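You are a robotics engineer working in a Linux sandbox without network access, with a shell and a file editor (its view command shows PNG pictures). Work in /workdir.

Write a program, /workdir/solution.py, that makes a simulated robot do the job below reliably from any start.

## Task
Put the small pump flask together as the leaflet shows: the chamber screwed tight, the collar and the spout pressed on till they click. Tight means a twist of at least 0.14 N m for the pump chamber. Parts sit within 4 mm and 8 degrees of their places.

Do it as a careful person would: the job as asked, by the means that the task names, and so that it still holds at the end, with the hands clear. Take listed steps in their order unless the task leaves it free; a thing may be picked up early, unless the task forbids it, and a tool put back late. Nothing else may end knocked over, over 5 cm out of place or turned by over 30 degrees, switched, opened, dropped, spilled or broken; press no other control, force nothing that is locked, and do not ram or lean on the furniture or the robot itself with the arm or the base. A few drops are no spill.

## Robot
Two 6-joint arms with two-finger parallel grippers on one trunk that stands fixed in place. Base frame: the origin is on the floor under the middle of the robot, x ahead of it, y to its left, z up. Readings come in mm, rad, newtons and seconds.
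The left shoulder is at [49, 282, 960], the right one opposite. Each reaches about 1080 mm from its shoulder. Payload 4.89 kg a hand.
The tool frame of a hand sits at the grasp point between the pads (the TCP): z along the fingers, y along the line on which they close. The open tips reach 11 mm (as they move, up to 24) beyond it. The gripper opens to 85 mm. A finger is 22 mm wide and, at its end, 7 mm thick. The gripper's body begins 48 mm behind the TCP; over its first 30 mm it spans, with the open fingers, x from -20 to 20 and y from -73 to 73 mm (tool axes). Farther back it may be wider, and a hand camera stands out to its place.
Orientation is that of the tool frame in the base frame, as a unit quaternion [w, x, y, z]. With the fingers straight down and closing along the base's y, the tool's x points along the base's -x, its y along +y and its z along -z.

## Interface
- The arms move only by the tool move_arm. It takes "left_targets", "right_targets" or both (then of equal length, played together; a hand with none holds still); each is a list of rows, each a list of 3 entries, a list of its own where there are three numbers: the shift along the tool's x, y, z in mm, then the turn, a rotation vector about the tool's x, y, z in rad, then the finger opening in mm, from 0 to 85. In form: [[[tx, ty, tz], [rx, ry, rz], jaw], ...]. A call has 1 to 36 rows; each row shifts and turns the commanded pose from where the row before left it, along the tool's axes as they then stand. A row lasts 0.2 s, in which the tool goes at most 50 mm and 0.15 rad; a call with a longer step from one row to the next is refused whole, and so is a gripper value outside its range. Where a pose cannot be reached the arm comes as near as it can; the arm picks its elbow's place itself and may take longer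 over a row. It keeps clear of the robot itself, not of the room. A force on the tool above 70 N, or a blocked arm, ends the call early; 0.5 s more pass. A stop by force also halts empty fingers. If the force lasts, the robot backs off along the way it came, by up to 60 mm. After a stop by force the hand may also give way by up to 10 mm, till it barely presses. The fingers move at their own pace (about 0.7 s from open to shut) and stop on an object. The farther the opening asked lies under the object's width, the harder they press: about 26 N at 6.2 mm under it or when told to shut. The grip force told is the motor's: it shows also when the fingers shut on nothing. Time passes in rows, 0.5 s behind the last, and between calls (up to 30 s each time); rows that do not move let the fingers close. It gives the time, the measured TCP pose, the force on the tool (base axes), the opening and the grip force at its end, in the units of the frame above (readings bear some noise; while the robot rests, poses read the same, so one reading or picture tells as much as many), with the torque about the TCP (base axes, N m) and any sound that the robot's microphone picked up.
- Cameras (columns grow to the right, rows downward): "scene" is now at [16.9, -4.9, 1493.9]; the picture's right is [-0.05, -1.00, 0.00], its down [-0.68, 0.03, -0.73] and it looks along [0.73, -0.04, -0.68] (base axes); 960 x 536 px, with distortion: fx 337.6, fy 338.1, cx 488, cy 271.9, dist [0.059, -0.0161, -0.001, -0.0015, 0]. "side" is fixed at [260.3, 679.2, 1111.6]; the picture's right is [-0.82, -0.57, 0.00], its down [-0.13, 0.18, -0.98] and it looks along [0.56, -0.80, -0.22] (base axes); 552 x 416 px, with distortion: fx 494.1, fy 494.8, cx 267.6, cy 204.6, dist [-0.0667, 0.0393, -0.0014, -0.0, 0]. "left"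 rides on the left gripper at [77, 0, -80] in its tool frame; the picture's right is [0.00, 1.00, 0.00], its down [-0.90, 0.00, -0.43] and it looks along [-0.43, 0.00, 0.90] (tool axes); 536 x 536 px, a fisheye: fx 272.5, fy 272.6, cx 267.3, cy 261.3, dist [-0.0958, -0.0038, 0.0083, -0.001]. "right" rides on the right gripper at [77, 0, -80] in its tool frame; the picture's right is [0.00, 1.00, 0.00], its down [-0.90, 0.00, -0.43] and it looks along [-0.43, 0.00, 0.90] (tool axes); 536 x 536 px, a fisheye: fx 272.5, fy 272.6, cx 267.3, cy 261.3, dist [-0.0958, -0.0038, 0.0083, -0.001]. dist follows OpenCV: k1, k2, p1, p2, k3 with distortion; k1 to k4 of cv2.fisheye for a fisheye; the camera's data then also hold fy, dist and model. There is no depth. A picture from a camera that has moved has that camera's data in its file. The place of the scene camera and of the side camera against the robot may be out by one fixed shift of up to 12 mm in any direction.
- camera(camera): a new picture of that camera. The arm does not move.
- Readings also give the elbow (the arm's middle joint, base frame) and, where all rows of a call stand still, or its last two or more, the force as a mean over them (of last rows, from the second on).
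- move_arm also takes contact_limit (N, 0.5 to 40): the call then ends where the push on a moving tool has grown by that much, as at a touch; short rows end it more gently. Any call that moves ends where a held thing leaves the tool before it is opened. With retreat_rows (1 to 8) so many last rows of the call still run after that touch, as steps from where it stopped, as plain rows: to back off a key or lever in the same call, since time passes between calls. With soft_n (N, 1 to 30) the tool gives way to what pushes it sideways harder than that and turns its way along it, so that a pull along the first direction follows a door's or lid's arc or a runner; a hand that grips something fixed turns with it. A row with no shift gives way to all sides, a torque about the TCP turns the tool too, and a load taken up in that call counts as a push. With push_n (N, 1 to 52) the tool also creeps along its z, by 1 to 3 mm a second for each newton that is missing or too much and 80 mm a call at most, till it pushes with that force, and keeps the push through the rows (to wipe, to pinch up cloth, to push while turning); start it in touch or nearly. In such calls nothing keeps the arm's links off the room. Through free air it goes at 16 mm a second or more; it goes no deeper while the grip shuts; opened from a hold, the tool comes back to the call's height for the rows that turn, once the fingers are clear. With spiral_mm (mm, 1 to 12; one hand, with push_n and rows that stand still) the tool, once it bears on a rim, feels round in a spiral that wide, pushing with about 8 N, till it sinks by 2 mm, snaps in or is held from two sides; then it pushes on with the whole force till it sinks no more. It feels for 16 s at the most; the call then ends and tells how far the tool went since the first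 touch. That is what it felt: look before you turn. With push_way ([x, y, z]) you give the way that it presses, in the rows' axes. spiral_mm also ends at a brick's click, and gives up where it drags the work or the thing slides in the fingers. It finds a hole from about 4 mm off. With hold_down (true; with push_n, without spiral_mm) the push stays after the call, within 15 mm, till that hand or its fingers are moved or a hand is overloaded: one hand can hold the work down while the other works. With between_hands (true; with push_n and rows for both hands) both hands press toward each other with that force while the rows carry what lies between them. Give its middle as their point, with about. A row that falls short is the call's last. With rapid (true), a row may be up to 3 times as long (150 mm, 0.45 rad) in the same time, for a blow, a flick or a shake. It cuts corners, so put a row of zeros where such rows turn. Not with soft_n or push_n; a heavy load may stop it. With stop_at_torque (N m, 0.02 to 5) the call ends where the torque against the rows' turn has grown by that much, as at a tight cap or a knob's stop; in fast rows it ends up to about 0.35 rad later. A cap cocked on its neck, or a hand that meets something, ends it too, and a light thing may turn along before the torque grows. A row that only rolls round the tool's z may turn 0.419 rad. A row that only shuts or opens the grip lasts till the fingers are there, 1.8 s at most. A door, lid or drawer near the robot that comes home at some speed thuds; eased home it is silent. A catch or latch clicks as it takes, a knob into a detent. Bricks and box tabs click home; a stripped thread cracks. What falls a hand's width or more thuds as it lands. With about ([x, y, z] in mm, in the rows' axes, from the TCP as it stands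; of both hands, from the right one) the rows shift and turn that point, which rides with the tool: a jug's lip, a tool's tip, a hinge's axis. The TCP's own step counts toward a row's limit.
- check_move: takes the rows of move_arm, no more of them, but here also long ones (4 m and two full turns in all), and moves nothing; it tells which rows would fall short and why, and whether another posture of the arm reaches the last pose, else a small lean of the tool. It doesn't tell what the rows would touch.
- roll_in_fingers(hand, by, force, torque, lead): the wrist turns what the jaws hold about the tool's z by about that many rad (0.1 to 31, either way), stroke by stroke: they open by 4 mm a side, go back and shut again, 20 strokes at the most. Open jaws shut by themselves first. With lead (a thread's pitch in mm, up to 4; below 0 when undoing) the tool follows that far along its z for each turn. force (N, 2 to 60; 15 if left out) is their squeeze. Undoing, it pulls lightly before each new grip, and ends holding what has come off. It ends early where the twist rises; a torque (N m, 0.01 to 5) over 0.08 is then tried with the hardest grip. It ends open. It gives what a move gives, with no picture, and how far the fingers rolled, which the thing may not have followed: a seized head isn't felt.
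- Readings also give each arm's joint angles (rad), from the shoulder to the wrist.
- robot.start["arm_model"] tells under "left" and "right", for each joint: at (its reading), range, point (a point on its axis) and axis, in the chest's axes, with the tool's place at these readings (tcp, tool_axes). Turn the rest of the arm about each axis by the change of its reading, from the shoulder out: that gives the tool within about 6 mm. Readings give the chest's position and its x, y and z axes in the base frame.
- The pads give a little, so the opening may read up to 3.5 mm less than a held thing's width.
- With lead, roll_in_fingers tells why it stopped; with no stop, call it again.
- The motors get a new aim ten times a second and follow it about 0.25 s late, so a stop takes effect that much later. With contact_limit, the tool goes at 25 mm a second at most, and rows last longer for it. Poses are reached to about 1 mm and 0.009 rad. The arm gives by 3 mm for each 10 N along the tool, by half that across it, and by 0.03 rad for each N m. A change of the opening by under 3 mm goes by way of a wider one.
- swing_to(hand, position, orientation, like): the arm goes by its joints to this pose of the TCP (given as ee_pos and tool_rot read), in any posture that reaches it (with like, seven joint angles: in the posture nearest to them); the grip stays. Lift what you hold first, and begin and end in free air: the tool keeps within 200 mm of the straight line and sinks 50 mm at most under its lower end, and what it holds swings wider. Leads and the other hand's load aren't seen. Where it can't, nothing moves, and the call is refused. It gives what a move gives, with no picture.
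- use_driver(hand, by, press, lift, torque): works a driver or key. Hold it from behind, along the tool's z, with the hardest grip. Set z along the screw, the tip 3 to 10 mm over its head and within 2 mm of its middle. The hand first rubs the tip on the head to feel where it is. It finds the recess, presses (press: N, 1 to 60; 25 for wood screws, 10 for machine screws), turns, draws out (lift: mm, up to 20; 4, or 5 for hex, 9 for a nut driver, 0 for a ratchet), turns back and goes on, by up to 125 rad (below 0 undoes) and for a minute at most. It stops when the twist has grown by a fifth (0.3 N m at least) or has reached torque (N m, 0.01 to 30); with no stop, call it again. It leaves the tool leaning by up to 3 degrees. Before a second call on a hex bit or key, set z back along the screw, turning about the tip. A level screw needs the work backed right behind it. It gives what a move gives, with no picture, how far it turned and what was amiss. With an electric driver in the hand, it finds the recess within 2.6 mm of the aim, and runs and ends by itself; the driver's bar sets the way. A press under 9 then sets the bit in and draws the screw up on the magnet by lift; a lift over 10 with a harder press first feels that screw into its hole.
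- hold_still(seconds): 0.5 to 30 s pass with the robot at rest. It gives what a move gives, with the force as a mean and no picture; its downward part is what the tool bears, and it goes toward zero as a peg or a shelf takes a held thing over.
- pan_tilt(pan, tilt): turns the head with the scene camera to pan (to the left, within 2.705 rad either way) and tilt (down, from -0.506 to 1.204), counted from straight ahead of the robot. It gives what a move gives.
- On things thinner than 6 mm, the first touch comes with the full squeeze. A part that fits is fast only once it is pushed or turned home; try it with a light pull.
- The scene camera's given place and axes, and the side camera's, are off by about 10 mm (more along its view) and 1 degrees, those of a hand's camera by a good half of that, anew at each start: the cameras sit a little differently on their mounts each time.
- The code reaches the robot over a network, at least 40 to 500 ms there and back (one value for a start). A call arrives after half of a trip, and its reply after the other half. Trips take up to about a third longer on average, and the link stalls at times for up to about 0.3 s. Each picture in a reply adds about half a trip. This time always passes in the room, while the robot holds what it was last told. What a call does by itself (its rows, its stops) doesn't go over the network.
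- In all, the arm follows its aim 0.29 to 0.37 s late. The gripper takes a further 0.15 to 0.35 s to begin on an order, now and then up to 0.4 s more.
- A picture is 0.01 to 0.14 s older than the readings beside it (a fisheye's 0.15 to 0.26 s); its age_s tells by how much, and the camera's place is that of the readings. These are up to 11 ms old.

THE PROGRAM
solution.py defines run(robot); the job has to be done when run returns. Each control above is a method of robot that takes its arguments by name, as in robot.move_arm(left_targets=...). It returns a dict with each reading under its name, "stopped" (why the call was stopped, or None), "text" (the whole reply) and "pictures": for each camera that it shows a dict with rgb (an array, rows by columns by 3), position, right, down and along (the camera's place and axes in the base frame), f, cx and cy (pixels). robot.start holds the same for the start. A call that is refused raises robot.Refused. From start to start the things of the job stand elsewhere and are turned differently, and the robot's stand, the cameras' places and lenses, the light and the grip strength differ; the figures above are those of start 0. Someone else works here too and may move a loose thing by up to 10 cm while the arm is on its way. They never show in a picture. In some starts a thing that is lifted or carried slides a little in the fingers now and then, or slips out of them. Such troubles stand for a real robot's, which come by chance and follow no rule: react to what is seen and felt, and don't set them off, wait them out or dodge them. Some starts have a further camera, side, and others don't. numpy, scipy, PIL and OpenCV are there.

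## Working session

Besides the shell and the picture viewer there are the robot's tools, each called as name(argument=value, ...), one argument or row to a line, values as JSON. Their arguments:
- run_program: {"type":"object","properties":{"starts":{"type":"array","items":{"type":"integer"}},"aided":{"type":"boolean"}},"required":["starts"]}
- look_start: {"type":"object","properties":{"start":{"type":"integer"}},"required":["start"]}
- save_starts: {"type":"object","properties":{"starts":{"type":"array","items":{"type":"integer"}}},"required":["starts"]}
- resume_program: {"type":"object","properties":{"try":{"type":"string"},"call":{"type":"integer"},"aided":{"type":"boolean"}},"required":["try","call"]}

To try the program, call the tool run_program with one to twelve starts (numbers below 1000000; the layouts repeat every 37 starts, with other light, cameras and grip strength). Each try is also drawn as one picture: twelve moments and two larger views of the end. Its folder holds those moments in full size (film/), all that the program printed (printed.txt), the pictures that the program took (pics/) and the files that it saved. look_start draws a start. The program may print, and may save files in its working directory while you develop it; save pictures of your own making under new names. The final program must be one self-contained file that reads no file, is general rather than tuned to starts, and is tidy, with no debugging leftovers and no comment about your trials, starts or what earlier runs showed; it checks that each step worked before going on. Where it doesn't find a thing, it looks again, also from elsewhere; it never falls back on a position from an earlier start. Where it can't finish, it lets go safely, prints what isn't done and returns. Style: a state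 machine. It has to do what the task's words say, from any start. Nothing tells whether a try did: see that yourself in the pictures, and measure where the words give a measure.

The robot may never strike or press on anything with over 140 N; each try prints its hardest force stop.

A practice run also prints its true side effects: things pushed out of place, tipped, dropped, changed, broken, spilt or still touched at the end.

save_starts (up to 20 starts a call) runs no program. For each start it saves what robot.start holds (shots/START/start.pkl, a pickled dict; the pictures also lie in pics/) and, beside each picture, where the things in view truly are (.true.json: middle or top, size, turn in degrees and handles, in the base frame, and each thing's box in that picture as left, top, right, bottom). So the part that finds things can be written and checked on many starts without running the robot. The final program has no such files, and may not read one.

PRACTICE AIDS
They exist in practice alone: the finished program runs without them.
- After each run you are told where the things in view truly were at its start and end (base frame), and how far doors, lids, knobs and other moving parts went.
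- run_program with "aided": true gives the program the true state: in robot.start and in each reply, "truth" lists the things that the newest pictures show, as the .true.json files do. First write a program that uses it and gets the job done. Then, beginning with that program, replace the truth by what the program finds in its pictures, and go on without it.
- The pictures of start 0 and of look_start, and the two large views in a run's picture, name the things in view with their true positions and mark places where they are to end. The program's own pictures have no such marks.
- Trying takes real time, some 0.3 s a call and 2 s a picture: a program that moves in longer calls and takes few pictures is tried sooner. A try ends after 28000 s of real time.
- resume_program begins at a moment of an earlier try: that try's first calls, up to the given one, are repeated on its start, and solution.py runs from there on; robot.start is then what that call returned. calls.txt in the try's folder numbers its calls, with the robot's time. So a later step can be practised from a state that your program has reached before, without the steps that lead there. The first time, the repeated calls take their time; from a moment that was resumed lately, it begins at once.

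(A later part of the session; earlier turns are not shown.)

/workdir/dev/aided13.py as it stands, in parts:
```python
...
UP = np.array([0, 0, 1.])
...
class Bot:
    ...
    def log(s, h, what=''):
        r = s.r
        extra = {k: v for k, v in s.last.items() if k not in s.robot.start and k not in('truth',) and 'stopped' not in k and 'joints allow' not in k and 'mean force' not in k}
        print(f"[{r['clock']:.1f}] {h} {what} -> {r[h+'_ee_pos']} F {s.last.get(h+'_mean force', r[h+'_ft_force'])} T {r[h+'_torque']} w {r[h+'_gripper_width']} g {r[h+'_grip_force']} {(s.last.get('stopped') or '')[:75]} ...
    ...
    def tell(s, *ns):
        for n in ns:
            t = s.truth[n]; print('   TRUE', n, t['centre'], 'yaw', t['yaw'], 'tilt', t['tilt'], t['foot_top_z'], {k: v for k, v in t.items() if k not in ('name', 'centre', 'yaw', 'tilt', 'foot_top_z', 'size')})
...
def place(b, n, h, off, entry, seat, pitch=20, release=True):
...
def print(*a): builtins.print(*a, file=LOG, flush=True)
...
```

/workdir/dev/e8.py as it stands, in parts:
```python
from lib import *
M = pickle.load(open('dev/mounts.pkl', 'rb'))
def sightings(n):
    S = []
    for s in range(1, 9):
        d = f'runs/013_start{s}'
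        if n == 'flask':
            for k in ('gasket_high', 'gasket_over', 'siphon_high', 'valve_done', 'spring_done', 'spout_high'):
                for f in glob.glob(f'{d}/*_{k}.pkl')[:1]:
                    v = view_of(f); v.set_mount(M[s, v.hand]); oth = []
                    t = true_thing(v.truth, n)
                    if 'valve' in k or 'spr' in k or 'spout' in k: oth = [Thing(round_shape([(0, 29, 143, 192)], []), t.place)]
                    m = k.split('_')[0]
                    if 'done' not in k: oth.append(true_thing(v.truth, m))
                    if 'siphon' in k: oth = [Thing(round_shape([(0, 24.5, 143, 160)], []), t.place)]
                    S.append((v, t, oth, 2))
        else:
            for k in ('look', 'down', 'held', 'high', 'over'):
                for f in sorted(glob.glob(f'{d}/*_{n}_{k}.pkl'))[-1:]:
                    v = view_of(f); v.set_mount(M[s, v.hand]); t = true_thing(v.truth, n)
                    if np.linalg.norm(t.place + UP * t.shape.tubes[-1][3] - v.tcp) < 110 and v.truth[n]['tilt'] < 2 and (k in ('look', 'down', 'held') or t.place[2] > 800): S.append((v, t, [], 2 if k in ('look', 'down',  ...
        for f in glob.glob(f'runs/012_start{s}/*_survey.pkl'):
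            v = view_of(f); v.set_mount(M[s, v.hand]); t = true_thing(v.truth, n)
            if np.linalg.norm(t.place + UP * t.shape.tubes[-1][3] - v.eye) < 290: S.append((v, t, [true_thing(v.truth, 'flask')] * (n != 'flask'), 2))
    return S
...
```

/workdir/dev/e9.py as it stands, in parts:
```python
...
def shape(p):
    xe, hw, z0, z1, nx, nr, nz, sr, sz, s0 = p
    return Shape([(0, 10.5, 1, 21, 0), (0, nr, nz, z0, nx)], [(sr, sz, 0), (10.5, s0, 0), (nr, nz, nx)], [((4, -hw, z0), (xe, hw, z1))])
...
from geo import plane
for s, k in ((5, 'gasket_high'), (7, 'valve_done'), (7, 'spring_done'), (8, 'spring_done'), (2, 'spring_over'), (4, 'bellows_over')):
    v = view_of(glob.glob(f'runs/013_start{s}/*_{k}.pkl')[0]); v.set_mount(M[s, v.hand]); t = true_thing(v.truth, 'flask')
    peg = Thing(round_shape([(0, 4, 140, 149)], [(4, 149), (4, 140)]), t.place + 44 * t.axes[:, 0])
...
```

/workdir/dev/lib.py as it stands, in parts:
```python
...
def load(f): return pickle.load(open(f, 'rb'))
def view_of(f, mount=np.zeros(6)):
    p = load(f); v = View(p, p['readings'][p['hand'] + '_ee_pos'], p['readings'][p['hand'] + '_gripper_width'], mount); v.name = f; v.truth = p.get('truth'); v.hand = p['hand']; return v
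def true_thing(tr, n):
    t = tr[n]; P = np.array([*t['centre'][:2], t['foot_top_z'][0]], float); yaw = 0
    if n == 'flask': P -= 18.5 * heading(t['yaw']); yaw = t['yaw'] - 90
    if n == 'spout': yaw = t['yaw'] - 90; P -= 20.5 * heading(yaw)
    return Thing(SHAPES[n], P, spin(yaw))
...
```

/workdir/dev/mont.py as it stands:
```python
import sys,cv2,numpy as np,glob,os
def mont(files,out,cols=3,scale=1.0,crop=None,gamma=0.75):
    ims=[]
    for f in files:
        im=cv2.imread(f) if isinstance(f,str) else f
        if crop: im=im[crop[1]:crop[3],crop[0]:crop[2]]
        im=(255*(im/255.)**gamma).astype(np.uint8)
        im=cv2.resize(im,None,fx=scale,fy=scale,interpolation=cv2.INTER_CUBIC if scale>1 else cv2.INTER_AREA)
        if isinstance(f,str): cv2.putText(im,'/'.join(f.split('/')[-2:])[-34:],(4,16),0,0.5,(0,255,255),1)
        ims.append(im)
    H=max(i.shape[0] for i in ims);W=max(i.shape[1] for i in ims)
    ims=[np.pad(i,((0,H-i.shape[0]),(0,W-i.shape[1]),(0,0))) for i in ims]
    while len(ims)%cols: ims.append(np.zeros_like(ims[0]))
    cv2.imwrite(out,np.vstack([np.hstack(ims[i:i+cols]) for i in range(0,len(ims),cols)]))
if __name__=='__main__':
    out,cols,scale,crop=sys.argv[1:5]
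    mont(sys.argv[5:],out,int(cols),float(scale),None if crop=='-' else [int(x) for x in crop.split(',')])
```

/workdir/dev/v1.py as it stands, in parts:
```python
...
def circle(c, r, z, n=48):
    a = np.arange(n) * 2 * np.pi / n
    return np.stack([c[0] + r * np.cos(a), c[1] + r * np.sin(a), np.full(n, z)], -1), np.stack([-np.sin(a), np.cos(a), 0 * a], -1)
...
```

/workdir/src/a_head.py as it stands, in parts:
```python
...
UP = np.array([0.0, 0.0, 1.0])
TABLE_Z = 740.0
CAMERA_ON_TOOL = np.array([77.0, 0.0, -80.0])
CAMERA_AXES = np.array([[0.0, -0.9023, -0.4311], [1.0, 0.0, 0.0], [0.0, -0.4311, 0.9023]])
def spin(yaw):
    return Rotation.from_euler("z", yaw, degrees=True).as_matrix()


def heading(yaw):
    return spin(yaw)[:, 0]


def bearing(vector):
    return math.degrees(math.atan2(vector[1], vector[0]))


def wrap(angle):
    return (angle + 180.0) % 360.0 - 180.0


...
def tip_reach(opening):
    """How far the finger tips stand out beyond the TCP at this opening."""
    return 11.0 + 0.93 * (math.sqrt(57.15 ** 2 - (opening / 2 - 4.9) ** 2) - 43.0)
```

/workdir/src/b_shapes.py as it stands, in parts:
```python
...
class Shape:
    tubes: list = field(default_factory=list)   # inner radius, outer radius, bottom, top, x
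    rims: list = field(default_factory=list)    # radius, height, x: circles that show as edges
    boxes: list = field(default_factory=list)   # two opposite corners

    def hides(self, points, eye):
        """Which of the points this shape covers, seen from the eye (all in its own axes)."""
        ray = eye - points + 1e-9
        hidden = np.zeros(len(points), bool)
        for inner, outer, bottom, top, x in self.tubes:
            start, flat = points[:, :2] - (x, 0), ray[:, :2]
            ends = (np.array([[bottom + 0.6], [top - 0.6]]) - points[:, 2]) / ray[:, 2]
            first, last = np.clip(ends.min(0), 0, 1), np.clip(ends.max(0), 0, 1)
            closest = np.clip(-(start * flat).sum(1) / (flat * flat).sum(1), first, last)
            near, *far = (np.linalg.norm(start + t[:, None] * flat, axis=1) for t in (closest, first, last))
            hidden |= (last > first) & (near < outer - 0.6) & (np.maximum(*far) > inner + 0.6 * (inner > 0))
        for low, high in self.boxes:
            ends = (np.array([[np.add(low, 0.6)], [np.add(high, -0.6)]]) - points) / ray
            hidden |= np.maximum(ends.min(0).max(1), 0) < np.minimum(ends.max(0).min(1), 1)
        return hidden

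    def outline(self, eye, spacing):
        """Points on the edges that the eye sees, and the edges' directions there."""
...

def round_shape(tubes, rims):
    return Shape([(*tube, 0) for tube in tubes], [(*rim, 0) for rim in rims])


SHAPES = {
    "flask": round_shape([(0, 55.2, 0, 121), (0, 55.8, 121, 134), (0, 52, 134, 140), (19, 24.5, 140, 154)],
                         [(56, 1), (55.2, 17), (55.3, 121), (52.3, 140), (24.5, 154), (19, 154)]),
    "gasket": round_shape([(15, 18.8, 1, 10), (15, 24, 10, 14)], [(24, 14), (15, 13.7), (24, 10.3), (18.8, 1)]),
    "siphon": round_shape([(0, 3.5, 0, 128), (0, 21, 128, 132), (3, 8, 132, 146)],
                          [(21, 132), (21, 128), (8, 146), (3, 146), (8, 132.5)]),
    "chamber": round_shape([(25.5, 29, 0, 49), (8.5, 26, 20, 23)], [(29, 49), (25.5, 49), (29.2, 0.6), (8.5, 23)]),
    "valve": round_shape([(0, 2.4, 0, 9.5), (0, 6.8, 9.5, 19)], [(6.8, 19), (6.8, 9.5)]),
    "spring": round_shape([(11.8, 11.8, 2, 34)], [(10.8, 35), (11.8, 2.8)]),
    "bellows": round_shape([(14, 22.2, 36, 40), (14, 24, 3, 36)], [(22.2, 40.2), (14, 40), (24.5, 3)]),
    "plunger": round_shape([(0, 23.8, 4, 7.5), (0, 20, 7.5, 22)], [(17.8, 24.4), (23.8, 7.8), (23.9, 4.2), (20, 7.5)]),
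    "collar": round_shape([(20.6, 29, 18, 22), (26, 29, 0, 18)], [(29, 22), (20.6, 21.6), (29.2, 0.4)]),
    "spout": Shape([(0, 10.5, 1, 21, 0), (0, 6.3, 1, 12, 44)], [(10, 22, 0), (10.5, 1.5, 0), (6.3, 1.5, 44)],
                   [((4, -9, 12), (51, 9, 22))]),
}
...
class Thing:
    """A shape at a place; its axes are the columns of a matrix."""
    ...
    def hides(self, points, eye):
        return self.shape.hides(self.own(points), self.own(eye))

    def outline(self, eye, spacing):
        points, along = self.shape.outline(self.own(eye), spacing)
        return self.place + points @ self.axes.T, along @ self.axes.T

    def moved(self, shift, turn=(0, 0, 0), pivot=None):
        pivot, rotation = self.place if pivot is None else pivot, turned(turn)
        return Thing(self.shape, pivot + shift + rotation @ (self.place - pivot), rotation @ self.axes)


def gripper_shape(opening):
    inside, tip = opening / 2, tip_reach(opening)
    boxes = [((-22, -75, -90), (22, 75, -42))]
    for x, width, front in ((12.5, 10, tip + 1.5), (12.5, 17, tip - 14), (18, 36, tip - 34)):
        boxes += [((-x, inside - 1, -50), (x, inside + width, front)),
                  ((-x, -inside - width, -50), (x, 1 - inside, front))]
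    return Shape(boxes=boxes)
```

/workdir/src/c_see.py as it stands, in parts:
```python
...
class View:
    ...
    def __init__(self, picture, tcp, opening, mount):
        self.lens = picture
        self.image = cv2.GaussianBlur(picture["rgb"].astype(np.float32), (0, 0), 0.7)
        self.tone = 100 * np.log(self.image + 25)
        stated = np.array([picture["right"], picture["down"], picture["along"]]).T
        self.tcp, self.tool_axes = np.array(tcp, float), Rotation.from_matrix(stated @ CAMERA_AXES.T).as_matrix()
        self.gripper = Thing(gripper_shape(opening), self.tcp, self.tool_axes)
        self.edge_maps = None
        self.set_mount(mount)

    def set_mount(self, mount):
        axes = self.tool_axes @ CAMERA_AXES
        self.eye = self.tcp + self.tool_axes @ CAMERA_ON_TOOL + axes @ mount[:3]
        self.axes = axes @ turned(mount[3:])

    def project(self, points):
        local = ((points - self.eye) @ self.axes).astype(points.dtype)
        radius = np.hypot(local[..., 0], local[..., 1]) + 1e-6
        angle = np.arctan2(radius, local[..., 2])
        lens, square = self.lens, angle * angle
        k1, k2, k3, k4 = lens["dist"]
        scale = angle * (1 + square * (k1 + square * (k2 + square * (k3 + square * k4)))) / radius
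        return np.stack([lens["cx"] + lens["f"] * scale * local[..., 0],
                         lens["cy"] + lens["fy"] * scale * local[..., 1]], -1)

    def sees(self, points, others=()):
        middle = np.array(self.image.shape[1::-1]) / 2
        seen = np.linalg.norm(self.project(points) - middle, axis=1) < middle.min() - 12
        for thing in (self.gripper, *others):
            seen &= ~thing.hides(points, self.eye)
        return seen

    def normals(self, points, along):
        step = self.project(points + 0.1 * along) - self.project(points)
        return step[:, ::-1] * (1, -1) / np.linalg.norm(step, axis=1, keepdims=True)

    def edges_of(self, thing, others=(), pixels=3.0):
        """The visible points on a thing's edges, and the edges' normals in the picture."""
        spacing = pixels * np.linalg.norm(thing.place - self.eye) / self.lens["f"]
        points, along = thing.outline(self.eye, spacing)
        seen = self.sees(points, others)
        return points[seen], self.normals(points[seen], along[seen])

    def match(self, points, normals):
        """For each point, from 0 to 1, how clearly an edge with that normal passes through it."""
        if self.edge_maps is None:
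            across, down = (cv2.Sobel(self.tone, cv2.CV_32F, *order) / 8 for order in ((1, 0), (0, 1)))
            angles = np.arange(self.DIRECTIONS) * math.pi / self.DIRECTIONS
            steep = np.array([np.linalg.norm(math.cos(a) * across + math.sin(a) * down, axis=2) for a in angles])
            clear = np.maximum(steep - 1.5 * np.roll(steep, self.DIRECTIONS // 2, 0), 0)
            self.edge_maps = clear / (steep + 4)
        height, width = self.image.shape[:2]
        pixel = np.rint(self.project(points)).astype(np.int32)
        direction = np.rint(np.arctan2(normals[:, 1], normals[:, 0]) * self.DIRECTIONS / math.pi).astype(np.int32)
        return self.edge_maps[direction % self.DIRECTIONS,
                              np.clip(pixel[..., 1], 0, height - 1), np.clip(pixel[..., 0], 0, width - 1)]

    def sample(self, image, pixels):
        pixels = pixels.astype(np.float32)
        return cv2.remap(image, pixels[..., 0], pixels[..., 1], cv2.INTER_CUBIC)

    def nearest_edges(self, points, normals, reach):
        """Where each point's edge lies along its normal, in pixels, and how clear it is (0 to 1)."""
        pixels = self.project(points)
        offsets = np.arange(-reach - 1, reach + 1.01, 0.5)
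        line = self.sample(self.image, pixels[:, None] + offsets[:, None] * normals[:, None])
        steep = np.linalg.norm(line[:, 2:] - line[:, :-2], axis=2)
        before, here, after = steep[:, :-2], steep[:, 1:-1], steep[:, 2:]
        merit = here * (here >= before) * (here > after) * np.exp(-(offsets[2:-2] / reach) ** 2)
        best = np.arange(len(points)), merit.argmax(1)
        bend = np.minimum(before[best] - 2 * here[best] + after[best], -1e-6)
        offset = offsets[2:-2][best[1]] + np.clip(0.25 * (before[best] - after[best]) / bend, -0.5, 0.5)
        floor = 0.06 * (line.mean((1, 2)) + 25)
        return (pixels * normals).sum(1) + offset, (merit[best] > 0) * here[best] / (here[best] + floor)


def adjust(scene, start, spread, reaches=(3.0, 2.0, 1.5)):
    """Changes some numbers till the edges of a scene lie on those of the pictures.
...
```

View /workdir/v/s3.png

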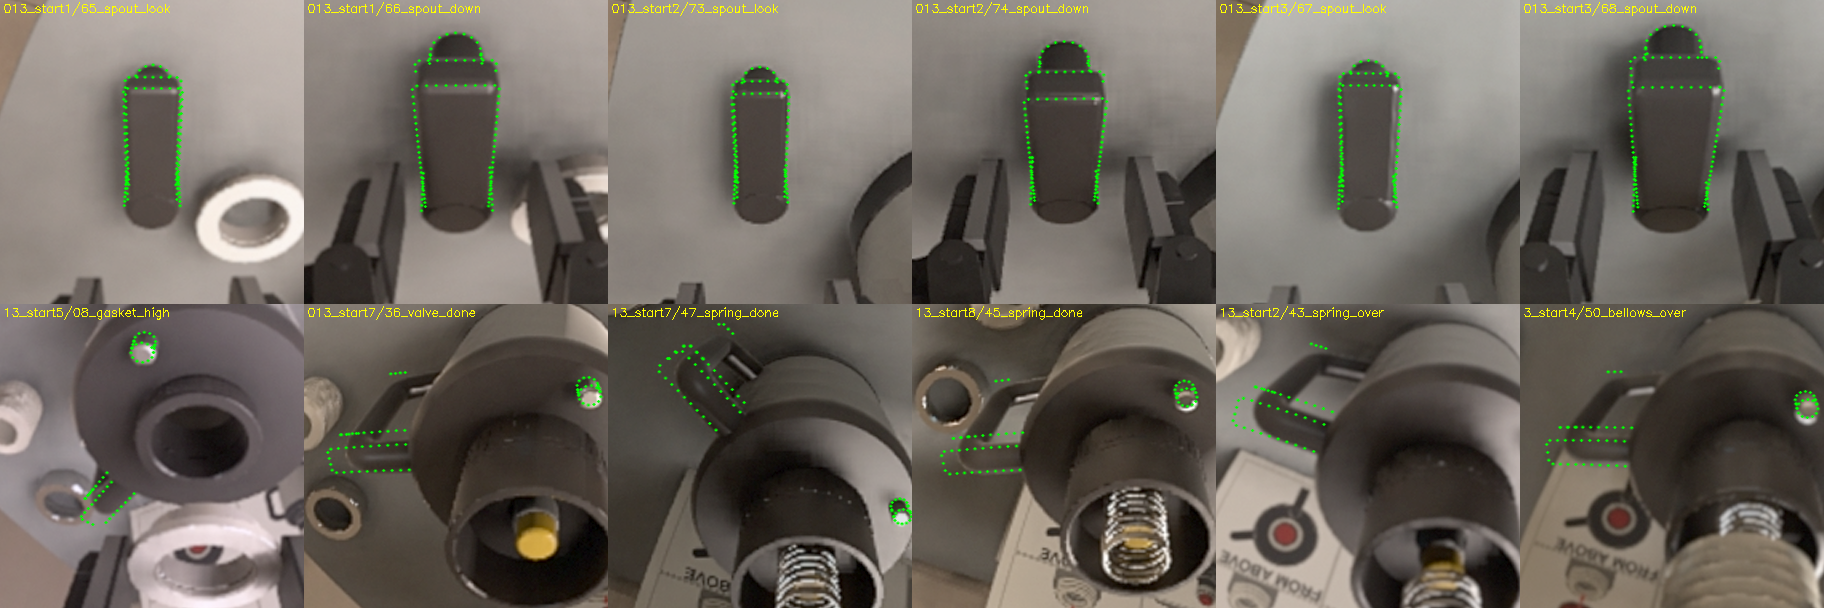

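```bash
cd /workdir; python3 - <<'EOF'
s=open('/workdir/src/b_shapes.py').read()
s=s.replace('''Shape([(0, 10.5, 1, 21, 0), (0, 6.3, 1, 12, 44)], [(10, 22, 0), (10.5, 1.5, 0), (6.3, 1.5, 44)],
                   [((4, -9, 12), (51, 9, 22))]),''','''Shape([(0, 10.5, 1, 21, 0), (0, 6.3, 1, 13, 44)], [(10, 22, 0), (10.5, 1.5, 0), (6.3, 1.5, 44)],
                   [((4, -9, 13), (50.7, 9, 21.2))]),
    "peg": round_shape([(0, 4, 0, 10)], [(3.7, 10.5), (4, 0.5)]),''')
open('/workdir/src/b_shapes.py','w').write(s)
EOF
cat > dev/e10.py <<'EOF'
from lib import *
M = pickle.load(open('dev/mounts.pkl', 'rb')); S = []
for s in range(2, 9):
    for k in ('gasket_high', 'gasket_over', 'gasket_done', 'siphon_done', 'valve_over', 'valve_done', 'spring_done', 'spring_over'):
        v = view_of(glob.glob(f'runs/013_start{s}/*_{k}.pkl')[0]); v.set_mount(M[s, v.hand]); t = true_thing(v.truth, 'flask')
        x, a = adjust(lambda x: [(v, t.moved((*x, 0)), ())], np.zeros(2), [2, 2]); S.append((v, t.moved((*x, 0))))
def qual(p):
    q = []
    for v, t in S:
        sh = round_shape([(0, p[1], 0, p[2] - 0.5)], [(p[3], p[2]), (p[1], p[4])]); b = []
        for dy in (-1, -0.5, 0, 0.5, 1):
            g = Thing(sh, t.place + 140 * UP + p[0] * t.axes[:, 0] + dy * t.axes[:, 1]); P, N = v.edges_of(g, (), 1.5)
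            e, c = v.nearest_edges(P, N, 3); b.append(np.mean(c * np.exp(-0.6 * (e - (v.project(P) * N).sum(1)) ** 2)))
        q.append(max(b))
    return np.mean(q)
p = np.array([44, 4, 10.5, 3.7, 0.5])
for it in range(3):
    for i in range(5):
        D = np.array([-2, -1, -0.5, 0, 0.5, 1, 2]) / (1 + it); p[i] += D[np.argmax([qual(p + d * np.eye(5)[i]) for d in D])]
    print(p, qual(p))
EOF
cat > dev/e11.py <<'EOF'
from lib import *
M = pickle.load(open('dev/mounts.pkl', 'rb'))
def sweep(view, thing, places, others=(), tile=45):
    scores = np.full(len(places), np.nan); top = max(t[3] for t in thing.shape.tubes)
    seen = view.sees(places + UP * top, others)
    cell = np.floor(places[:, :2] / tile) @ (1000, 1)
    for c in np.unique(cell[seen]):
        chosen = seen & (cell == c); middle = places[chosen].mean(0)
        size = max(t[1] for t in thing.shape.tubes)
        points, along = Thing(thing.shape, middle, thing.axes).outline(view.eye, max(2.5, size / 5))
        ok = view.sees(points, others)
        if ok.mean() < 0.5: continue
        points, along = points[ok], along[ok]
        scores[chosen] = view.match((points - middle + places[chosen][:, None]).astype(np.float32), view.normals(points, along)).mean(1)
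    return scores
if __name__ == '__main__':
  X, Y = np.meshgrid(np.arange(640, 1000, 2.), np.arange(-290, 400, 2.), indexing='ij')
  for s in map(int, sys.argv[1:]):
    V = [view_of(f) for f in sorted(glob.glob(f'runs/012_start{s}/*_survey.pkl')) if not f.endswith(('02_survey.pkl', '07_survey.pkl'))]
    for v in V: v.set_mount(M[s, v.hand])
    tr = V[-1].truth; fl = true_thing(tr, 'flask'); t0 = time.time(); out = []
    for n in list(SHAPES)[:9]:
        t = true_thing(tr, n); G = np.stack([X.ravel(), Y.ravel(), np.full(X.size, t.place[2])], 1)
        S = np.array([np.where(np.linalg.norm(G - v.eye, axis=1) < 450, sweep(v, t, G, [fl] * (n != 'flask')), np.nan) for v in V]); k = np.isfinite(S).sum(0); S = np.nansum(S, 0) / (k + 0.7)
        near = np.linalg.norm(G - t.place, axis=1) < 12; i = np.argmax(S * ~near)
        who = min(tr, key=lambda m: np.linalg.norm(G[i, :2] - tr[m]['centre'][:2])); d = np.linalg.norm(G[i, :2] - tr[who]['centre'][:2])
        out.append('%s %.2f/%.2f %s' % (n[:4], S[near].max(), S[i], who[:4] if d < 30 else G[i, :2].astype(int)))
    print(s, ' | '.join(out), '%.0fs' % (time.time() - t0), flush=True)
EOF
export OMP_NUM_THREADS=1; (python3 dev/e10.py;  python3 dev/e11.py 7 8 6) > v/o2.txt & python3 dev/e11.py 1 2 3 4 5 > v/o1.txt; wait; cat v/o1.txt v/o2.txt
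```

```text
1 flas 0.43/0.18 flas | gask 0.60/0.43 plun | siph 0.37/0.21 flas | cham 0.51/0.23 coll | valv 0.35/0.25 spou | spri 0.26/0.30 bell | bell 0.54/0.31 plun | plun 0.49/0.41 gask | coll 0.46/0.34 cham 103s
2 flas 0.49/0.17 flas | gask 0.59/0.44 plun | siph 0.39/0.24 flas | cham 0.51/0.22 bell | valv 0.33/0.32 spri | spri 0.30/0.33 bell | bell 0.50/0.31 plun | plun 0.47/0.39 gask | coll 0.39/0.32 cham 106s
3 flas 0.45/0.17 flas | gask 0.66/0.42 plun | siph 0.42/0.19 flas | cham 0.47/0.21 coll | valv 0.42/0.37 cham | spri 0.27/0.28 siph | bell 0.51/0.32 gask | plun 0.47/0.42 gask | coll 0.51/0.34 gask 104s
4 flas 0.39/0.17 flas | gask 0.68/0.43 coll | siph 0.42/0.20 [912  58] | cham 0.34/0.27 coll | valv 0.45/0.25 spri | spri 0.29/0.29 bell | bell 0.51/0.34 coll | plun 0.45/0.42 gask | coll 0.53/0.34 gask 104s
5 flas 0.49/0.18 flas | gask 0.63/0.44 plun | siph 0.39/0.22 flas | cham 0.49/0.23 bell | valv 0.37/0.26 cham | spri 0.31/0.33 bell | bell 0.51/0.33 plun | plun 0.50/0.41 gask | coll 0.43/0.35 gask 102s
[43.5  4.5 11.5  3.7  1. ] 0.6200095488592466
[43.5   4.5  11.75  3.45  1.25] 0.6299127488558877
[43.5   4.5  11.75  3.45  1.08] 0.6306087380888742
7 flas 0.31/0.17 flas | gask 0.66/0.41 plun | siph 0.43/0.18 [898  66] | cham 0.46/0.21 [974 -28] | valv 0.39/0.27 cham | spri 0.24/0.29 siph | bell 0.54/0.29 plun | plun 0.47/0.37 gask | coll 0.49/0.30 plun 111s
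8 flas 0.44/0.17 flas | gask 0.60/0.44 plun | siph 0.35/0.20 [860  28] | cham 0.47/0.23 [930   2] | valv 0.41/0.33 cham | spri 0.29/0.30 bell | bell 0.53/0.32 plun | plun 0.53/0.38 gask | coll 0.39/0.32 plun 101s
6 flas 0.47/0.18 flas | gask 0.57/0.45 plun | siph 0.33/0.19 flas | cham 0.49/0.21 [936   4] | valv 0.31/0.29 spou | spri 0.36/0.30 siph | bell 0.51/0.30 cham | plun 0.49/0.37 gask | coll 0.44/0.34 cham 109s
```

```bash
cd /workdir; python3 - <<'EOF'
s=open('/workdir/src/b_shapes.py').read()
s=s.replace('round_shape([(0, 4, 0, 10)], [(3.7, 10.5), (4, 0.5)])','round_shape([(0, 4.5, 0, 11)], [(3.5, 11.7), (4.5, 1)])')
s=s.replace('''    boxes: list = field(default_factory=list)   # two opposite corners

''','''    boxes: list = field(default_factory=list)   # two opposite corners
    tint: tuple = None                          # weights of red, green and blue that bring it out

    @property
    def height(self):
        return max(tube[3] for tube in self.tubes)

    @property
    def radius(self):
        return max(tube[1] for tube in self.tubes)

''')
s=s.replace('''def round_shape(tubes, rims):
    return Shape([(*tube, 0) for tube in tubes], [(*rim, 0) for rim in rims])''','''def round_shape(tubes, rims, tint=None):
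    return Shape([(*tube, 0) for tube in tubes], [(*rim, 0) for rim in rims], tint=tint)''')
s=s.replace('[(6.8, 19), (6.8, 9.5)]),','[(6.8, 19), (6.8, 9.5)], tint=(-2, 5, -3)),')
s=s.replace('''(0, 20, 7.5, 22)], [(17.8, 24.4), (23.8, 7.8), (23.9, 4.2), (20, 7.5)]),''','''(0, 20, 7.5, 22)],
                           [(17.8, 24.4), (23.8, 7.8), (23.9, 4.2), (20, 7.5)], tint=(1.5, -3, 1.5)),''')
s=s.replace('''            ends = (np.array([[np.add(low, 0.6)], [np.add(high, -0.6)]]) - points) / ray
            hidden |= np.maximum(ends.min(0).max(1), 0) < np.minimum(ends.max(0).min(1), 1)
''','''            one, other = (np.add(low, 0.6) - points) / ray, (np.add(high, -0.6) - points) / ray
            hidden |= np.minimum(one, other).max(1).clip(0) < np.maximum(one, other).min(1).clip(None, 1)
''')
open('/workdir/src/b_shapes.py','w').write(s)
s=open('/workdir/src/c_see.py').read()
a=s.index('    def sees('); b=s.index('    def normals(')
s=s[:a]+'''    def pixel_index(self, points):
        """Where the points lie in the flattened picture."""
        height, width = self.image.shape[:2]
        pixel = (self.project(points) + 0.5).astype(np.int32)
        return pixel[..., 1].clip(0, height - 1) * width + pixel[..., 0].clip(0, width - 1)

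    def sees(self, points, others=()):
        seen = self.free.ravel()[self.pixel_index(points)] > 0
        for thing in others:
            seen &= ~thing.hides(points, self.eye)
        return seen

'''+s[b:]
s=s.replace('''        self.gripper = Thing(gripper_shape(opening), self.tcp, self.tool_axes)
        self.edge_maps = None
        self.set_mount(mount)
''','''        self.edge_maps = None
        self.set_mount(mount)
        self.free = self.free_pixels(opening)

    def free_pixels(self, opening):
        """The part of the fisheye's circle that the gripper does not cover."""
        height, width = self.image.shape[:2]
        free = cv2.circle(np.zeros((height, width), np.uint8), (width // 2, height // 2), width // 2 - 12, 1, -1)
        for low, high in gripper_boxes(opening):
            grid = np.stack(np.meshgrid(*np.linspace(low, high, 4).T), -1).reshape(-1, 3)
            pixels = self.project(self.tcp + grid @ self.tool_axes.T)
            cv2.fillConvexPoly(free, cv2.convexHull(np.rint(pixels).astype(np.int32)), 0)
        return free
''')
s=s.replace('''        self.tone = 100 * np.log(self.image + 25)
''','')
a=s.index('    def match('); b=s.index('    def nearest_edges(')
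s=s[:a]+'''    def match(self, points, normals, tint=None):
        """For each point, how clearly an edge with that normal passes through it, plus its tint."""
        if self.edge_maps is None:
            tone = 100 * np.log(self.image + 25)
            across, down = (cv2.Sobel(tone, cv2.CV_32F, *order) / 8 for order in ((1, 0), (0, 1)))
            xx, xy, yy = ((a * b).sum(2).ravel() for a, b in ((across, across), (across, down), (down, down)))
            turns = [heading(180 * k / self.DIRECTIONS).tolist() for k in range(self.DIRECTIONS)]
            steep = np.sqrt([np.abs(c * c * xx + 2 * c * s * xy + s * s * yy) for c, s, _ in turns])
            self.edge_maps = (steep - 1.5 * np.roll(steep, self.DIRECTIONS // 2, 0)).clip(0) / (steep + 4)
        index = self.pixel_index(points)
        direction = np.rint(np.arctan2(normals[:, 1], normals[:, 0]) * self.DIRECTIONS / math.pi).astype(int)
        merit = self.edge_maps[direction % self.DIRECTIONS, index]
        if tint:
            merit = merit + (self.image @ np.float32(tint) / (self.image.sum(2) + 40)).clip(0, 0.4).ravel()[index]
        return merit

'''+s[b:]
s=s.replace('''        line = self.sample(self.image, pixels[:, None] + offsets[:, None] * normals[:, None])
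''','''        across = (pixels[:, None] + offsets[:, None] * normals[:, None]).astype(np.float32)
        line = cv2.remap(self.image, across[..., 0], across[..., 1], cv2.INTER_CUBIC)
''')
s=s.replace('''        local = ((points - self.eye) @ self.axes).astype(points.dtype)
        radius = np.hypot(local[..., 0], local[..., 1]) + 1e-6
        angle = np.arctan2(radius, local[..., 2])
''','''        x, y, z = np.moveaxis((points - self.eye.astype(points.dtype)) @ self.axes.astype(points.dtype), -1, 0)
        radius = np.sqrt(x * x + y * y) + 1e-6
        angle = np.arctan2(radius, z)
''').replace('''        k1, k2, k3, k4 = lens["dist"]
''','''        k1, k2, k3, k4 = map(float, lens["dist"])
''').replace('''        return np.stack([lens["cx"] + lens["f"] * scale * local[..., 0],
                         lens["cy"] + lens["fy"] * scale * local[..., 1]], -1)''','''        return np.stack([lens["cx"] + lens["f"] * scale * x, lens["cy"] + lens["fy"] * scale * y], -1)''')
s=s.replace('''        if tint:
            merit = merit + (self.image @ np.float32(tint) / (self.image.sum(2) + 40)).clip(0, 0.4).ravel()[index]
        return merit
''','''        if tint and tint not in self.tints:
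            self.tints[tint] = (self.image @ np.float32(tint) / (self.image.sum(2) + 40)).clip(0, 0.4).ravel()
        return merit + self.tints[tint][index] if tint else merit
''').replace("        self.edge_maps = None\n","        self.edge_maps, self.tints = None, {}\n")
open('/workdir/src/c_see.py','w').write(s)
s=open('/workdir/src/b_shapes.py').read()
a=s.index('def gripper_shape')
s=s[:a]+'''def gripper_boxes(opening):
    """The gripper's body, links and fingers as boxes in the tool's axes."""
    inside, tip = opening / 2, tip_reach(opening)
    boxes = [((-21, -max(55, inside + 31), -78), (21, max(55, inside + 31), -46))]
    for x, width, front in ((11.5, 8.5, tip + 0.5), (11.5, 15, tip - 16), (16, 32, tip - 36)):
        boxes += [((-x, inside, -48), (x, inside + width, front)),
                  ((-x, -inside - width, -48), (x, -inside, front))]
    return boxes


'''
open('/workdir/src/b_shapes.py','w').write(s)
EOF
cat > src/d_find.py <<'EOF'
def sweep(view, thing, shifts, others=(), tile=80.0):
    """How well the picture shows the thing after each of many shifts; nan where it can't tell."""
    shape = thing.shape
    tops = thing.place + shape.height * thing.axes[:, 2] + shifts
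    seen = view.sees(tops, others) & (np.linalg.norm(tops - view.eye, axis=1) < 450)
    tiles = np.floor((shifts - shifts.min(0)) / tile) @ (1e4, 1e2, 1)
    scores = np.full(len(shifts), np.nan)
    for number in np.unique(tiles[seen]):
        chosen = seen & (tiles == number)
        middle = shifts[chosen].mean(0)
        points, along = thing.moved(middle).outline(view.eye, max(2.5, shape.radius / 4))
        free = view.sees(points, others)
        if free.mean() > 0.4:
            points, along = points[free], along[free]
            placed = np.float32(points - middle) + np.float32(shifts[chosen, None])
            scores[chosen] = view.match(placed, view.normals(points, along), shape.tint).mean(1)
    return scores


def consensus(scores):
    """The mean over the views that can tell, lowered where those are few."""
    scores = np.array(scores)
    return np.nansum(scores, 0) / (np.isfinite(scores).sum(0) + 0.3)


def grid(x_range, y_range, step):
    x, y = np.meshgrid(np.arange(*x_range, step), np.arange(*y_range, step), indexing="ij")
    return np.stack([x, y, np.zeros_like(x)], -1)


def standing(name, yaw=0.0):
    """A thing as it stands on the table or in its holder, at the origin's x and y."""
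    return Thing(SHAPES[name], UP * (TABLE_Z + HOLDER_LIFT.get(name, 0)), spin(yaw))


def fit_upright(views, thing, others=(), yaw=False, height=False, reaches=(3.0, 2.0, 1.5)):
    """Refines where an upright thing stands; returns it and the share of its edges that agree."""
    def placed(numbers):
        return thing.moved(numbers[:3], (0, 0, numbers[3]))

    numbers, agreement = adjust(lambda numbers: [(view, placed(numbers), others) for view in views],
                                np.zeros(4), (5, 5, 5 if height else 1e-3, 10 if yaw else 1e-3), reaches)
    return placed(numbers), agreement


def rough_mount(views):
    """A first value of the camera's mount, from where the plainest parts show in each view."""
    places = grid(TABLE_X, TABLE_Y, 3.0)
    shifts, tracks = places.reshape(-1, 3), []
    free = np.ones(places.shape[:2])
    disc = cv2.getStructuringElement(cv2.MORPH_ELLIPSE, (11, 11))
    for name in ("plunger", "valve", "gasket", "bellows", "chamber", "collar"):
        thing = standing(name)
        maps = [sweep(view, thing, shifts).reshape(free.shape) for view in views]
        loose = [np.where(np.isnan(scores), np.nan, cv2.dilate(np.nan_to_num(scores), disc)) for scores in maps]
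        total = consensus(loose) * free
        if total.max() < 0.3:
            continue
        away = np.linalg.norm(places - shifts[total.argmax()], axis=2)
        free[away < 45] = 0
        track = []
        for view, scores in zip(views, maps):
            scores = np.nan_to_num(scores) * (away < 30)
            if scores.max() > 0.3:
                best = thing.moved(shifts[scores.argmax()])
                top = fit_upright([view], best)[0].place + UP * thing.shape.height
                track.append((view, view.axes.T @ (top - view.eye), top[2]))
        if len(track) > 1:
            tracks.append(track)

    def scatter(mount):
        misses = [mount / MOUNT_SPREAD]
        for track in tracks:
            spots = []
            for view, ray, height in track:
                view.set_mount(mount)
                ray = view.axes @ ray
                spots.append((view.eye + ray * (height - view.eye[2]) / ray[2])[:2])
            misses += [one - other for i, one in enumerate(spots) for other in spots[:i]]
        return np.concatenate(misses)

    mount = least_squares(scatter, np.zeros(6), loss="soft_l1").x
    return least_squares(scatter, mount, loss="cauchy").x


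def fine_mount(views, things, mount):
    """The camera's mount and the things' places, such that all views agree on them."""
    flask = [things["flask"]] if "flask" in things else []
    sightings = [(view, name) for view in views for name, thing in things.items()
                 if name not in ("spring", "spout") and np.linalg.norm(thing.place - view.eye) < 400]
    names = sorted({name for _, name in sightings})

    def placed(numbers):
        return {name: things[name].moved((*shift, 0)) for name, shift in zip(names, numbers[6:].reshape(-1, 2))}

    def scene(numbers):
        for view in views:
            view.set_mount(numbers[:6])
        now = placed(numbers)
        return [(view, now[name], [] if name == "flask" else flask) for view, name in sightings]

    numbers, agreement = adjust(scene, [*mount, *[0, 0] * len(names)], [*MOUNT_SPREAD, *[5, 5] * len(names)],
                                (4.0, 3.0, 2.0, 1.5, 1.5))
    return numbers[:6], placed(numbers), agreement


def footprint(thing):
    """Upright cylinders (middle, radius, top) that hold a thing."""
    cylinders = []
    for _, radius, bottom, top, x in thing.shape.tubes:
        ends = thing.place + np.linspace((x, 0, bottom), (x, 0, top), 5) @ thing.axes.T
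        lean = math.sqrt(max(0.0, 1 - thing.axes[2, 2] ** 2))
        cylinders += [(end[:2], radius, end[2] + lean * radius) for end in (ends if lean > 0.2 else ends[-1:])]
    for (x0, y0, _), (x1, y1, top) in thing.shape.boxes:
        for middle in thing.place + np.linspace((x0 + y1, 0, top), (x1 - y1, 0, top), 4) @ thing.axes.T:
            cylinders.append((middle[:2], y1, middle[2]))
    return cylinders


def search(views, name, known, x_range=None, y_range=None, step=2.5):
    """The best place for a thing, clear of the known ones; returns it and its score."""
    shifts = grid(x_range or TABLE_X, y_range or TABLE_Y, step).reshape(-1, 3)
    for thing in known.values():
        for middle, radius, _ in footprint(thing):
            shifts = shifts[np.linalg.norm(shifts[:, :2] - middle, axis=1) > radius + SHAPES[name].radius - 4]
    tall = [thing for thing in known.values() if thing.shape.height > 35]
    thing = standing(name)
    if name == "spout":
        socket = Thing(round_shape([(0, 10.5, 0, 22)], [(10, 22), (10.5, 1.5)]), thing.place)
        rank = np.argsort(-consensus([sweep(view, socket, shifts, tall) for view in views]))
        shifts = shifts[rank[:len(rank) // 40 + 50]]
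    best = 0.0, thing
    for yaw in range(0, 360, 10) if name == "spout" else (0,):
        thing = standing(name, yaw)
        scores = consensus([sweep(view, thing, shifts, tall) for view in views])
        best = max(best, (scores.max(), thing.moved(shifts[scores.argmax()])), key=lambda entry: entry[0])
    return fit_upright(views, best[1], tall, yaw=name == "spout")[0], best[0]


EOF
python3 - <<'EOF'
s=open('/workdir/src/a_head.py').read()
s=s.replace('''TABLE_Z = 740.0
''','''TABLE_X, TABLE_Y, TABLE_Z = (640.0, 1010.0), (-290.0, 390.0), 740.0
HOLDER_LIFT = {"siphon": 14.0, "valve": 7.0}
MOUNT_SPREAD = np.array([6.0, 6.0, 6.0, 0.5, 0.5, 0.5])
''')
open('/workdir/src/a_head.py','w').write(s)
EOF
cat > dev/e12.py <<'EOF'
from lib import *
M = pickle.load(open('dev/mounts.pkl', 'rb'))
for s in map(int, sys.argv[1:]):
    V = [view_of(f) for f in sorted(glob.glob(f'runs/012_start{s}/*_survey.pkl')) if not f.endswith(('02_survey.pkl', '07_survey.pkl'))]
    t0 = time.time(); m = {}; H = {h: [v for v in V if v.hand == h] for h in ('left', 'right')}
    for h in H:
        m[h] = rough_mount(H[h])
        for v in H[h]: v.set_mount(m[h])
    t1 = time.time(); known = {}; out = []; tr = V[-1].truth
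    for n in ('flask', 'plunger', 'valve', 'siphon', 'gasket', 'bellows', 'chamber', 'collar', 'spout', 'spring'):
        known[n], sc = search(V, n, known); e = np.linalg.norm(known[n].place - true_thing(tr, n).place); out.append('%s %.2f %.1f' % (n[:4], sc, e))
    t2 = time.time(); print(s, ' | '.join(out), 'yaw %.0f' % wrap(bearing(known['spout'].axes[:, 0]) - bearing(true_thing(tr, 'spout').axes[:, 0])), '%.0fs %.0fs' % (t1 - t0, t2 - t1))
    for h in H:
        f, T, a = fine_mount(H[h], known, m[h]); print('    ', h, 'rough-fine', m[h] - f, 'fine-ref', f - M.get((s, h), f), '%.2f' % a, flush=True)
EOF
export OMP_NUM_THREADS=1; python3 dev/e12.py 7 8 6 9 10 12 > v/o2.txt & python3 dev/e12.py 0 1 2 3 4 5 > v/o1.txt; wait; cat v/o1.txt v/o2.txt
```

```text
0 flas 0.42 0.8 | plun 0.85 1.4 | valv 0.75 0.9 | siph 0.45 1.5 | gask 0.61 1.4 | bell 0.55 1.3 | cham 0.49 1.1 | coll 0.41 1.8 | spou 0.41 2.0 | spri 0.34 2.0 yaw -0 14s 72s
     left rough-fine [-1.03  0.29  4.39  0.32  0.15  0.1 ] fine-ref [0. 0. 0. 0. 0. 0.] 0.54
     right rough-fine [ 1.56 -0.36  4.86  0.26 -0.26 -0.07] fine-ref [0. 0. 0. 0. 0. 0.] 0.59
1 flas 0.42 1.2 | plun 0.81 1.4 | valv 0.61 0.6 | siph 0.31 1.4 | gask 0.66 0.2 | bell 0.50 1.3 | cham 0.51 1.6 | coll 0.51 0.6 | spou 0.39 0.6 | spri 0.29 350.2 yaw -0 12s 64s
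     left rough-fine [-0.6  -2.16  6.33  0.21  0.04  0.18] fine-ref [ 0.06 -0.47 -0.6  -0.14  0.01 -0.03] 0.56
     right rough-fine [ 0.6  -0.36  2.57  0.08 -0.06 -0.  ] fine-ref [-0.44  0.    0.3   0.    0.16 -0.18] 0.60
2 flas 0.30 1.2 | plun 0.81 0.3 | valv 0.62 7.7 | siph 0.21 14.0 | gask 0.51 5.3 | bell 0.56 1.0 | cham 0.43 5.0 | coll 0.44 0.7 | spou 0.35 169.3 | spri 0.32 0.8 yaw 142 13s 68s
     left rough-fine [ -6.87 -16.27   1.69  -3.31   0.39   3.49] fine-ref [-6.68 -1.99  0.75 -0.41  1.04  0.73] 0.37
     right rough-fine [ 1.35 -0.19  2.5   0.14 -0.19 -0.03] fine-ref [-0.77  0.14  0.48  0.09  0.39 -0.49] 0.55
3 flas 0.51 0.8 | plun 0.77 1.2 | valv 0.72 1.1 | siph 0.38 2.9 | gask 0.69 0.2 | bell 0.57 0.8 | cham 0.52 0.7 | coll 0.56 2.1 | spou 0.37 1.0 | spri 0.29 1.0 yaw -1 14s 69s
     left rough-fine [-2.45 -0.43  0.04 -0.04  0.35  0.27] fine-ref [ 0.24 -0.19 -0.34 -0.07 -0.1   0.13] 0.64
     right rough-fine [-2.53 -3.98  3.67 -0.51  0.35  0.54] fine-ref [-0.04 -0.04 -0.02 -0.01  0.03 -0.05] 0.64
4 flas 0.45 0.3 | plun 0.77 1.4 | valv 0.75 0.4 | siph 0.40 1.0 | gask 0.71 0.7 | bell 0.52 0.6 | cham 0.39 0.3 | coll 0.58 1.0 | spou 0.31 4.7 | spri 0.32 0.5 yaw -6 12s 60s
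     left rough-fine [ 0.21  0.87  0.86  0.12 -0.05 -0.04] fine-ref [-0.11 -0.04 -0.36 -0.03  0.06 -0.06] 0.61
     right rough-fine [ 1.72  0.11 -0.03  0.05 -0.26 -0.25] fine-ref [-0.71  0.06  0.27  0.03  0.31 -0.38] 0.55
5 flas 0.41 1.2 | plun 0.80 0.2 | valv 0.57 1.5 | siph 0.26 3.8 | gask 0.61 1.6 | bell 0.58 1.4 | cham 0.49 2.1 | coll 0.41 2.5 | spou 0.43 3.0 | spri 0.28 1.2 yaw 1 12s 77s
     left rough-fine [ 3.52 -3.    6.71  0.13 -0.32 -1.42] fine-ref [-0.08 -0.03  0.04 -0.01  0.07 -0.15] 0.60
     right rough-fine [-1.27 -2.26  2.01 -0.05  0.16  0.54] fine-ref [-0.03 -0.01  0.06  0.01 -0.02  0.07] 0.60
7 flas 0.51 0.1 | plun 0.77 0.4 | valv 0.74 0.5 | siph 0.40 0.8 | gask 0.69 0.4 | bell 0.57 0.6 | cham 0.52 0.2 | coll 0.56 0.9 | spou 0.36 0.7 | spri 0.27 370.3 yaw 0 13s 68s
     left rough-fine [-0.65 -0.54  1.72  0.01  0.13 -0.08] fine-ref [ 0.14 -0.05  0.02 -0.01 -0.05  0.06] 0.65
     right rough-fine [ 0.38 -1.62  1.75 -0.16 -0.12  0.13] fine-ref [-0.05 -0.13 -0.51 -0.07  0.06 -0.13] 0.66
8 flas 0.47 0.5 | plun 0.79 0.8 | valv 0.70 0.6 | siph 0.30 1.2 | gask 0.66 0.4 | bell 0.55 1.2 | cham 0.52 0.3 | coll 0.44 0.4 | spou 0.48 0.6 | spri 0.36 189.3 yaw 0 13s 71s
     left rough-fine [-0.59 -0.1   0.57 -0.04  0.11  0.01] fine-ref [ 0.95 -0.08  0.14 -0.   -0.26  0.12] 0.59
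     right rough-fine [ 0.81 -1.25  0.98 -0.13 -0.12  0.  ] fine-ref [ 0.05  0.07  0.5   0.03  0.08 -0.21] 0.64
6 flas 0.43 1.7 | plun 0.83 0.5 | valv 0.50 0.6 | siph 0.27 2.3 | gask 0.60 1.1 | bell 0.54 0.9 | cham 0.50 0.6 | coll 0.52 1.0 | spou 0.44 3.7 | spri 0.33 1.3 yaw -1 11s 66s
     left rough-fine [ 0.8  -1.57  6.04  0.09 -0.12 -0.23] fine-ref [ 0.22 -0.15 -0.2  -0.06 -0.08  0.08] 0.60
     right rough-fine [ 0.52  1.99 -1.51  0.22 -0.13  0.05] fine-ref [ 0.19 -0.02 -0.47 -0.04 -0.07  0.06] 0.63
9 flas 0.47 0.3 | plun 0.80 1.2 | valv 0.67 1.2 | siph 0.45 0.1 | gask 0.68 0.4 | bell 0.54 0.8 | cham 0.56 0.9 | coll 0.51 1.3 | spou 0.44 0.8 | spri 0.30 243.6 yaw -0 13s 69s
     left rough-fine [ 0.4  -0.55  1.82 -0.02  0.01 -0.07] fine-ref [0. 0. 0. 0. 0. 0.] 0.61
     right rough-fine [ 0.87 -0.01  1.65  0.13 -0.2   0.12] fine-ref [0. 0. 0. 0. 0. 0.] 0.61
10 flas 0.48 0.7 | plun 0.83 0.6 | valv 0.61 0.5 | siph 0.44 0.7 | gask 0.67 0.6 | bell 0.56 0.7 | cham 0.52 0.2 | coll 0.50 0.2 | spou 0.43 0.5 | spri 0.33 0.7 yaw 1 12s 68s
     left rough-fine [-1.13  0.74  1.64  0.33  0.28 -0.09] fine-ref [0. 0. 0. 0. 0. 0.] 0.65
     right rough-fine [ 1.08 -0.44  1.52  0.   -0.1  -0.21] fine-ref [0. 0. 0. 0. 0. 0.] 0.65
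12 flas 0.46 0.4 | plun 0.79 0.9 | valv 0.72 1.3 | siph 0.39 1.7 | gask 0.67 0.8 | bell 0.50 2.1 | cham 0.45 1.1 | coll 0.45 2.7 | spou 0.39 0.2 | spri 0.28 374.7 yaw 0 13s 74s
     left rough-fine [-1.33 -0.67  2.48  0.09  0.11  0.33] fine-ref [0. 0. 0. 0. 0. 0.] 0.65
     right rough-fine [ 0.54  3.46  0.1   0.36 -0.05 -0.18] fine-ref [0. 0. 0. 0. 0. 0.] 0.56
```

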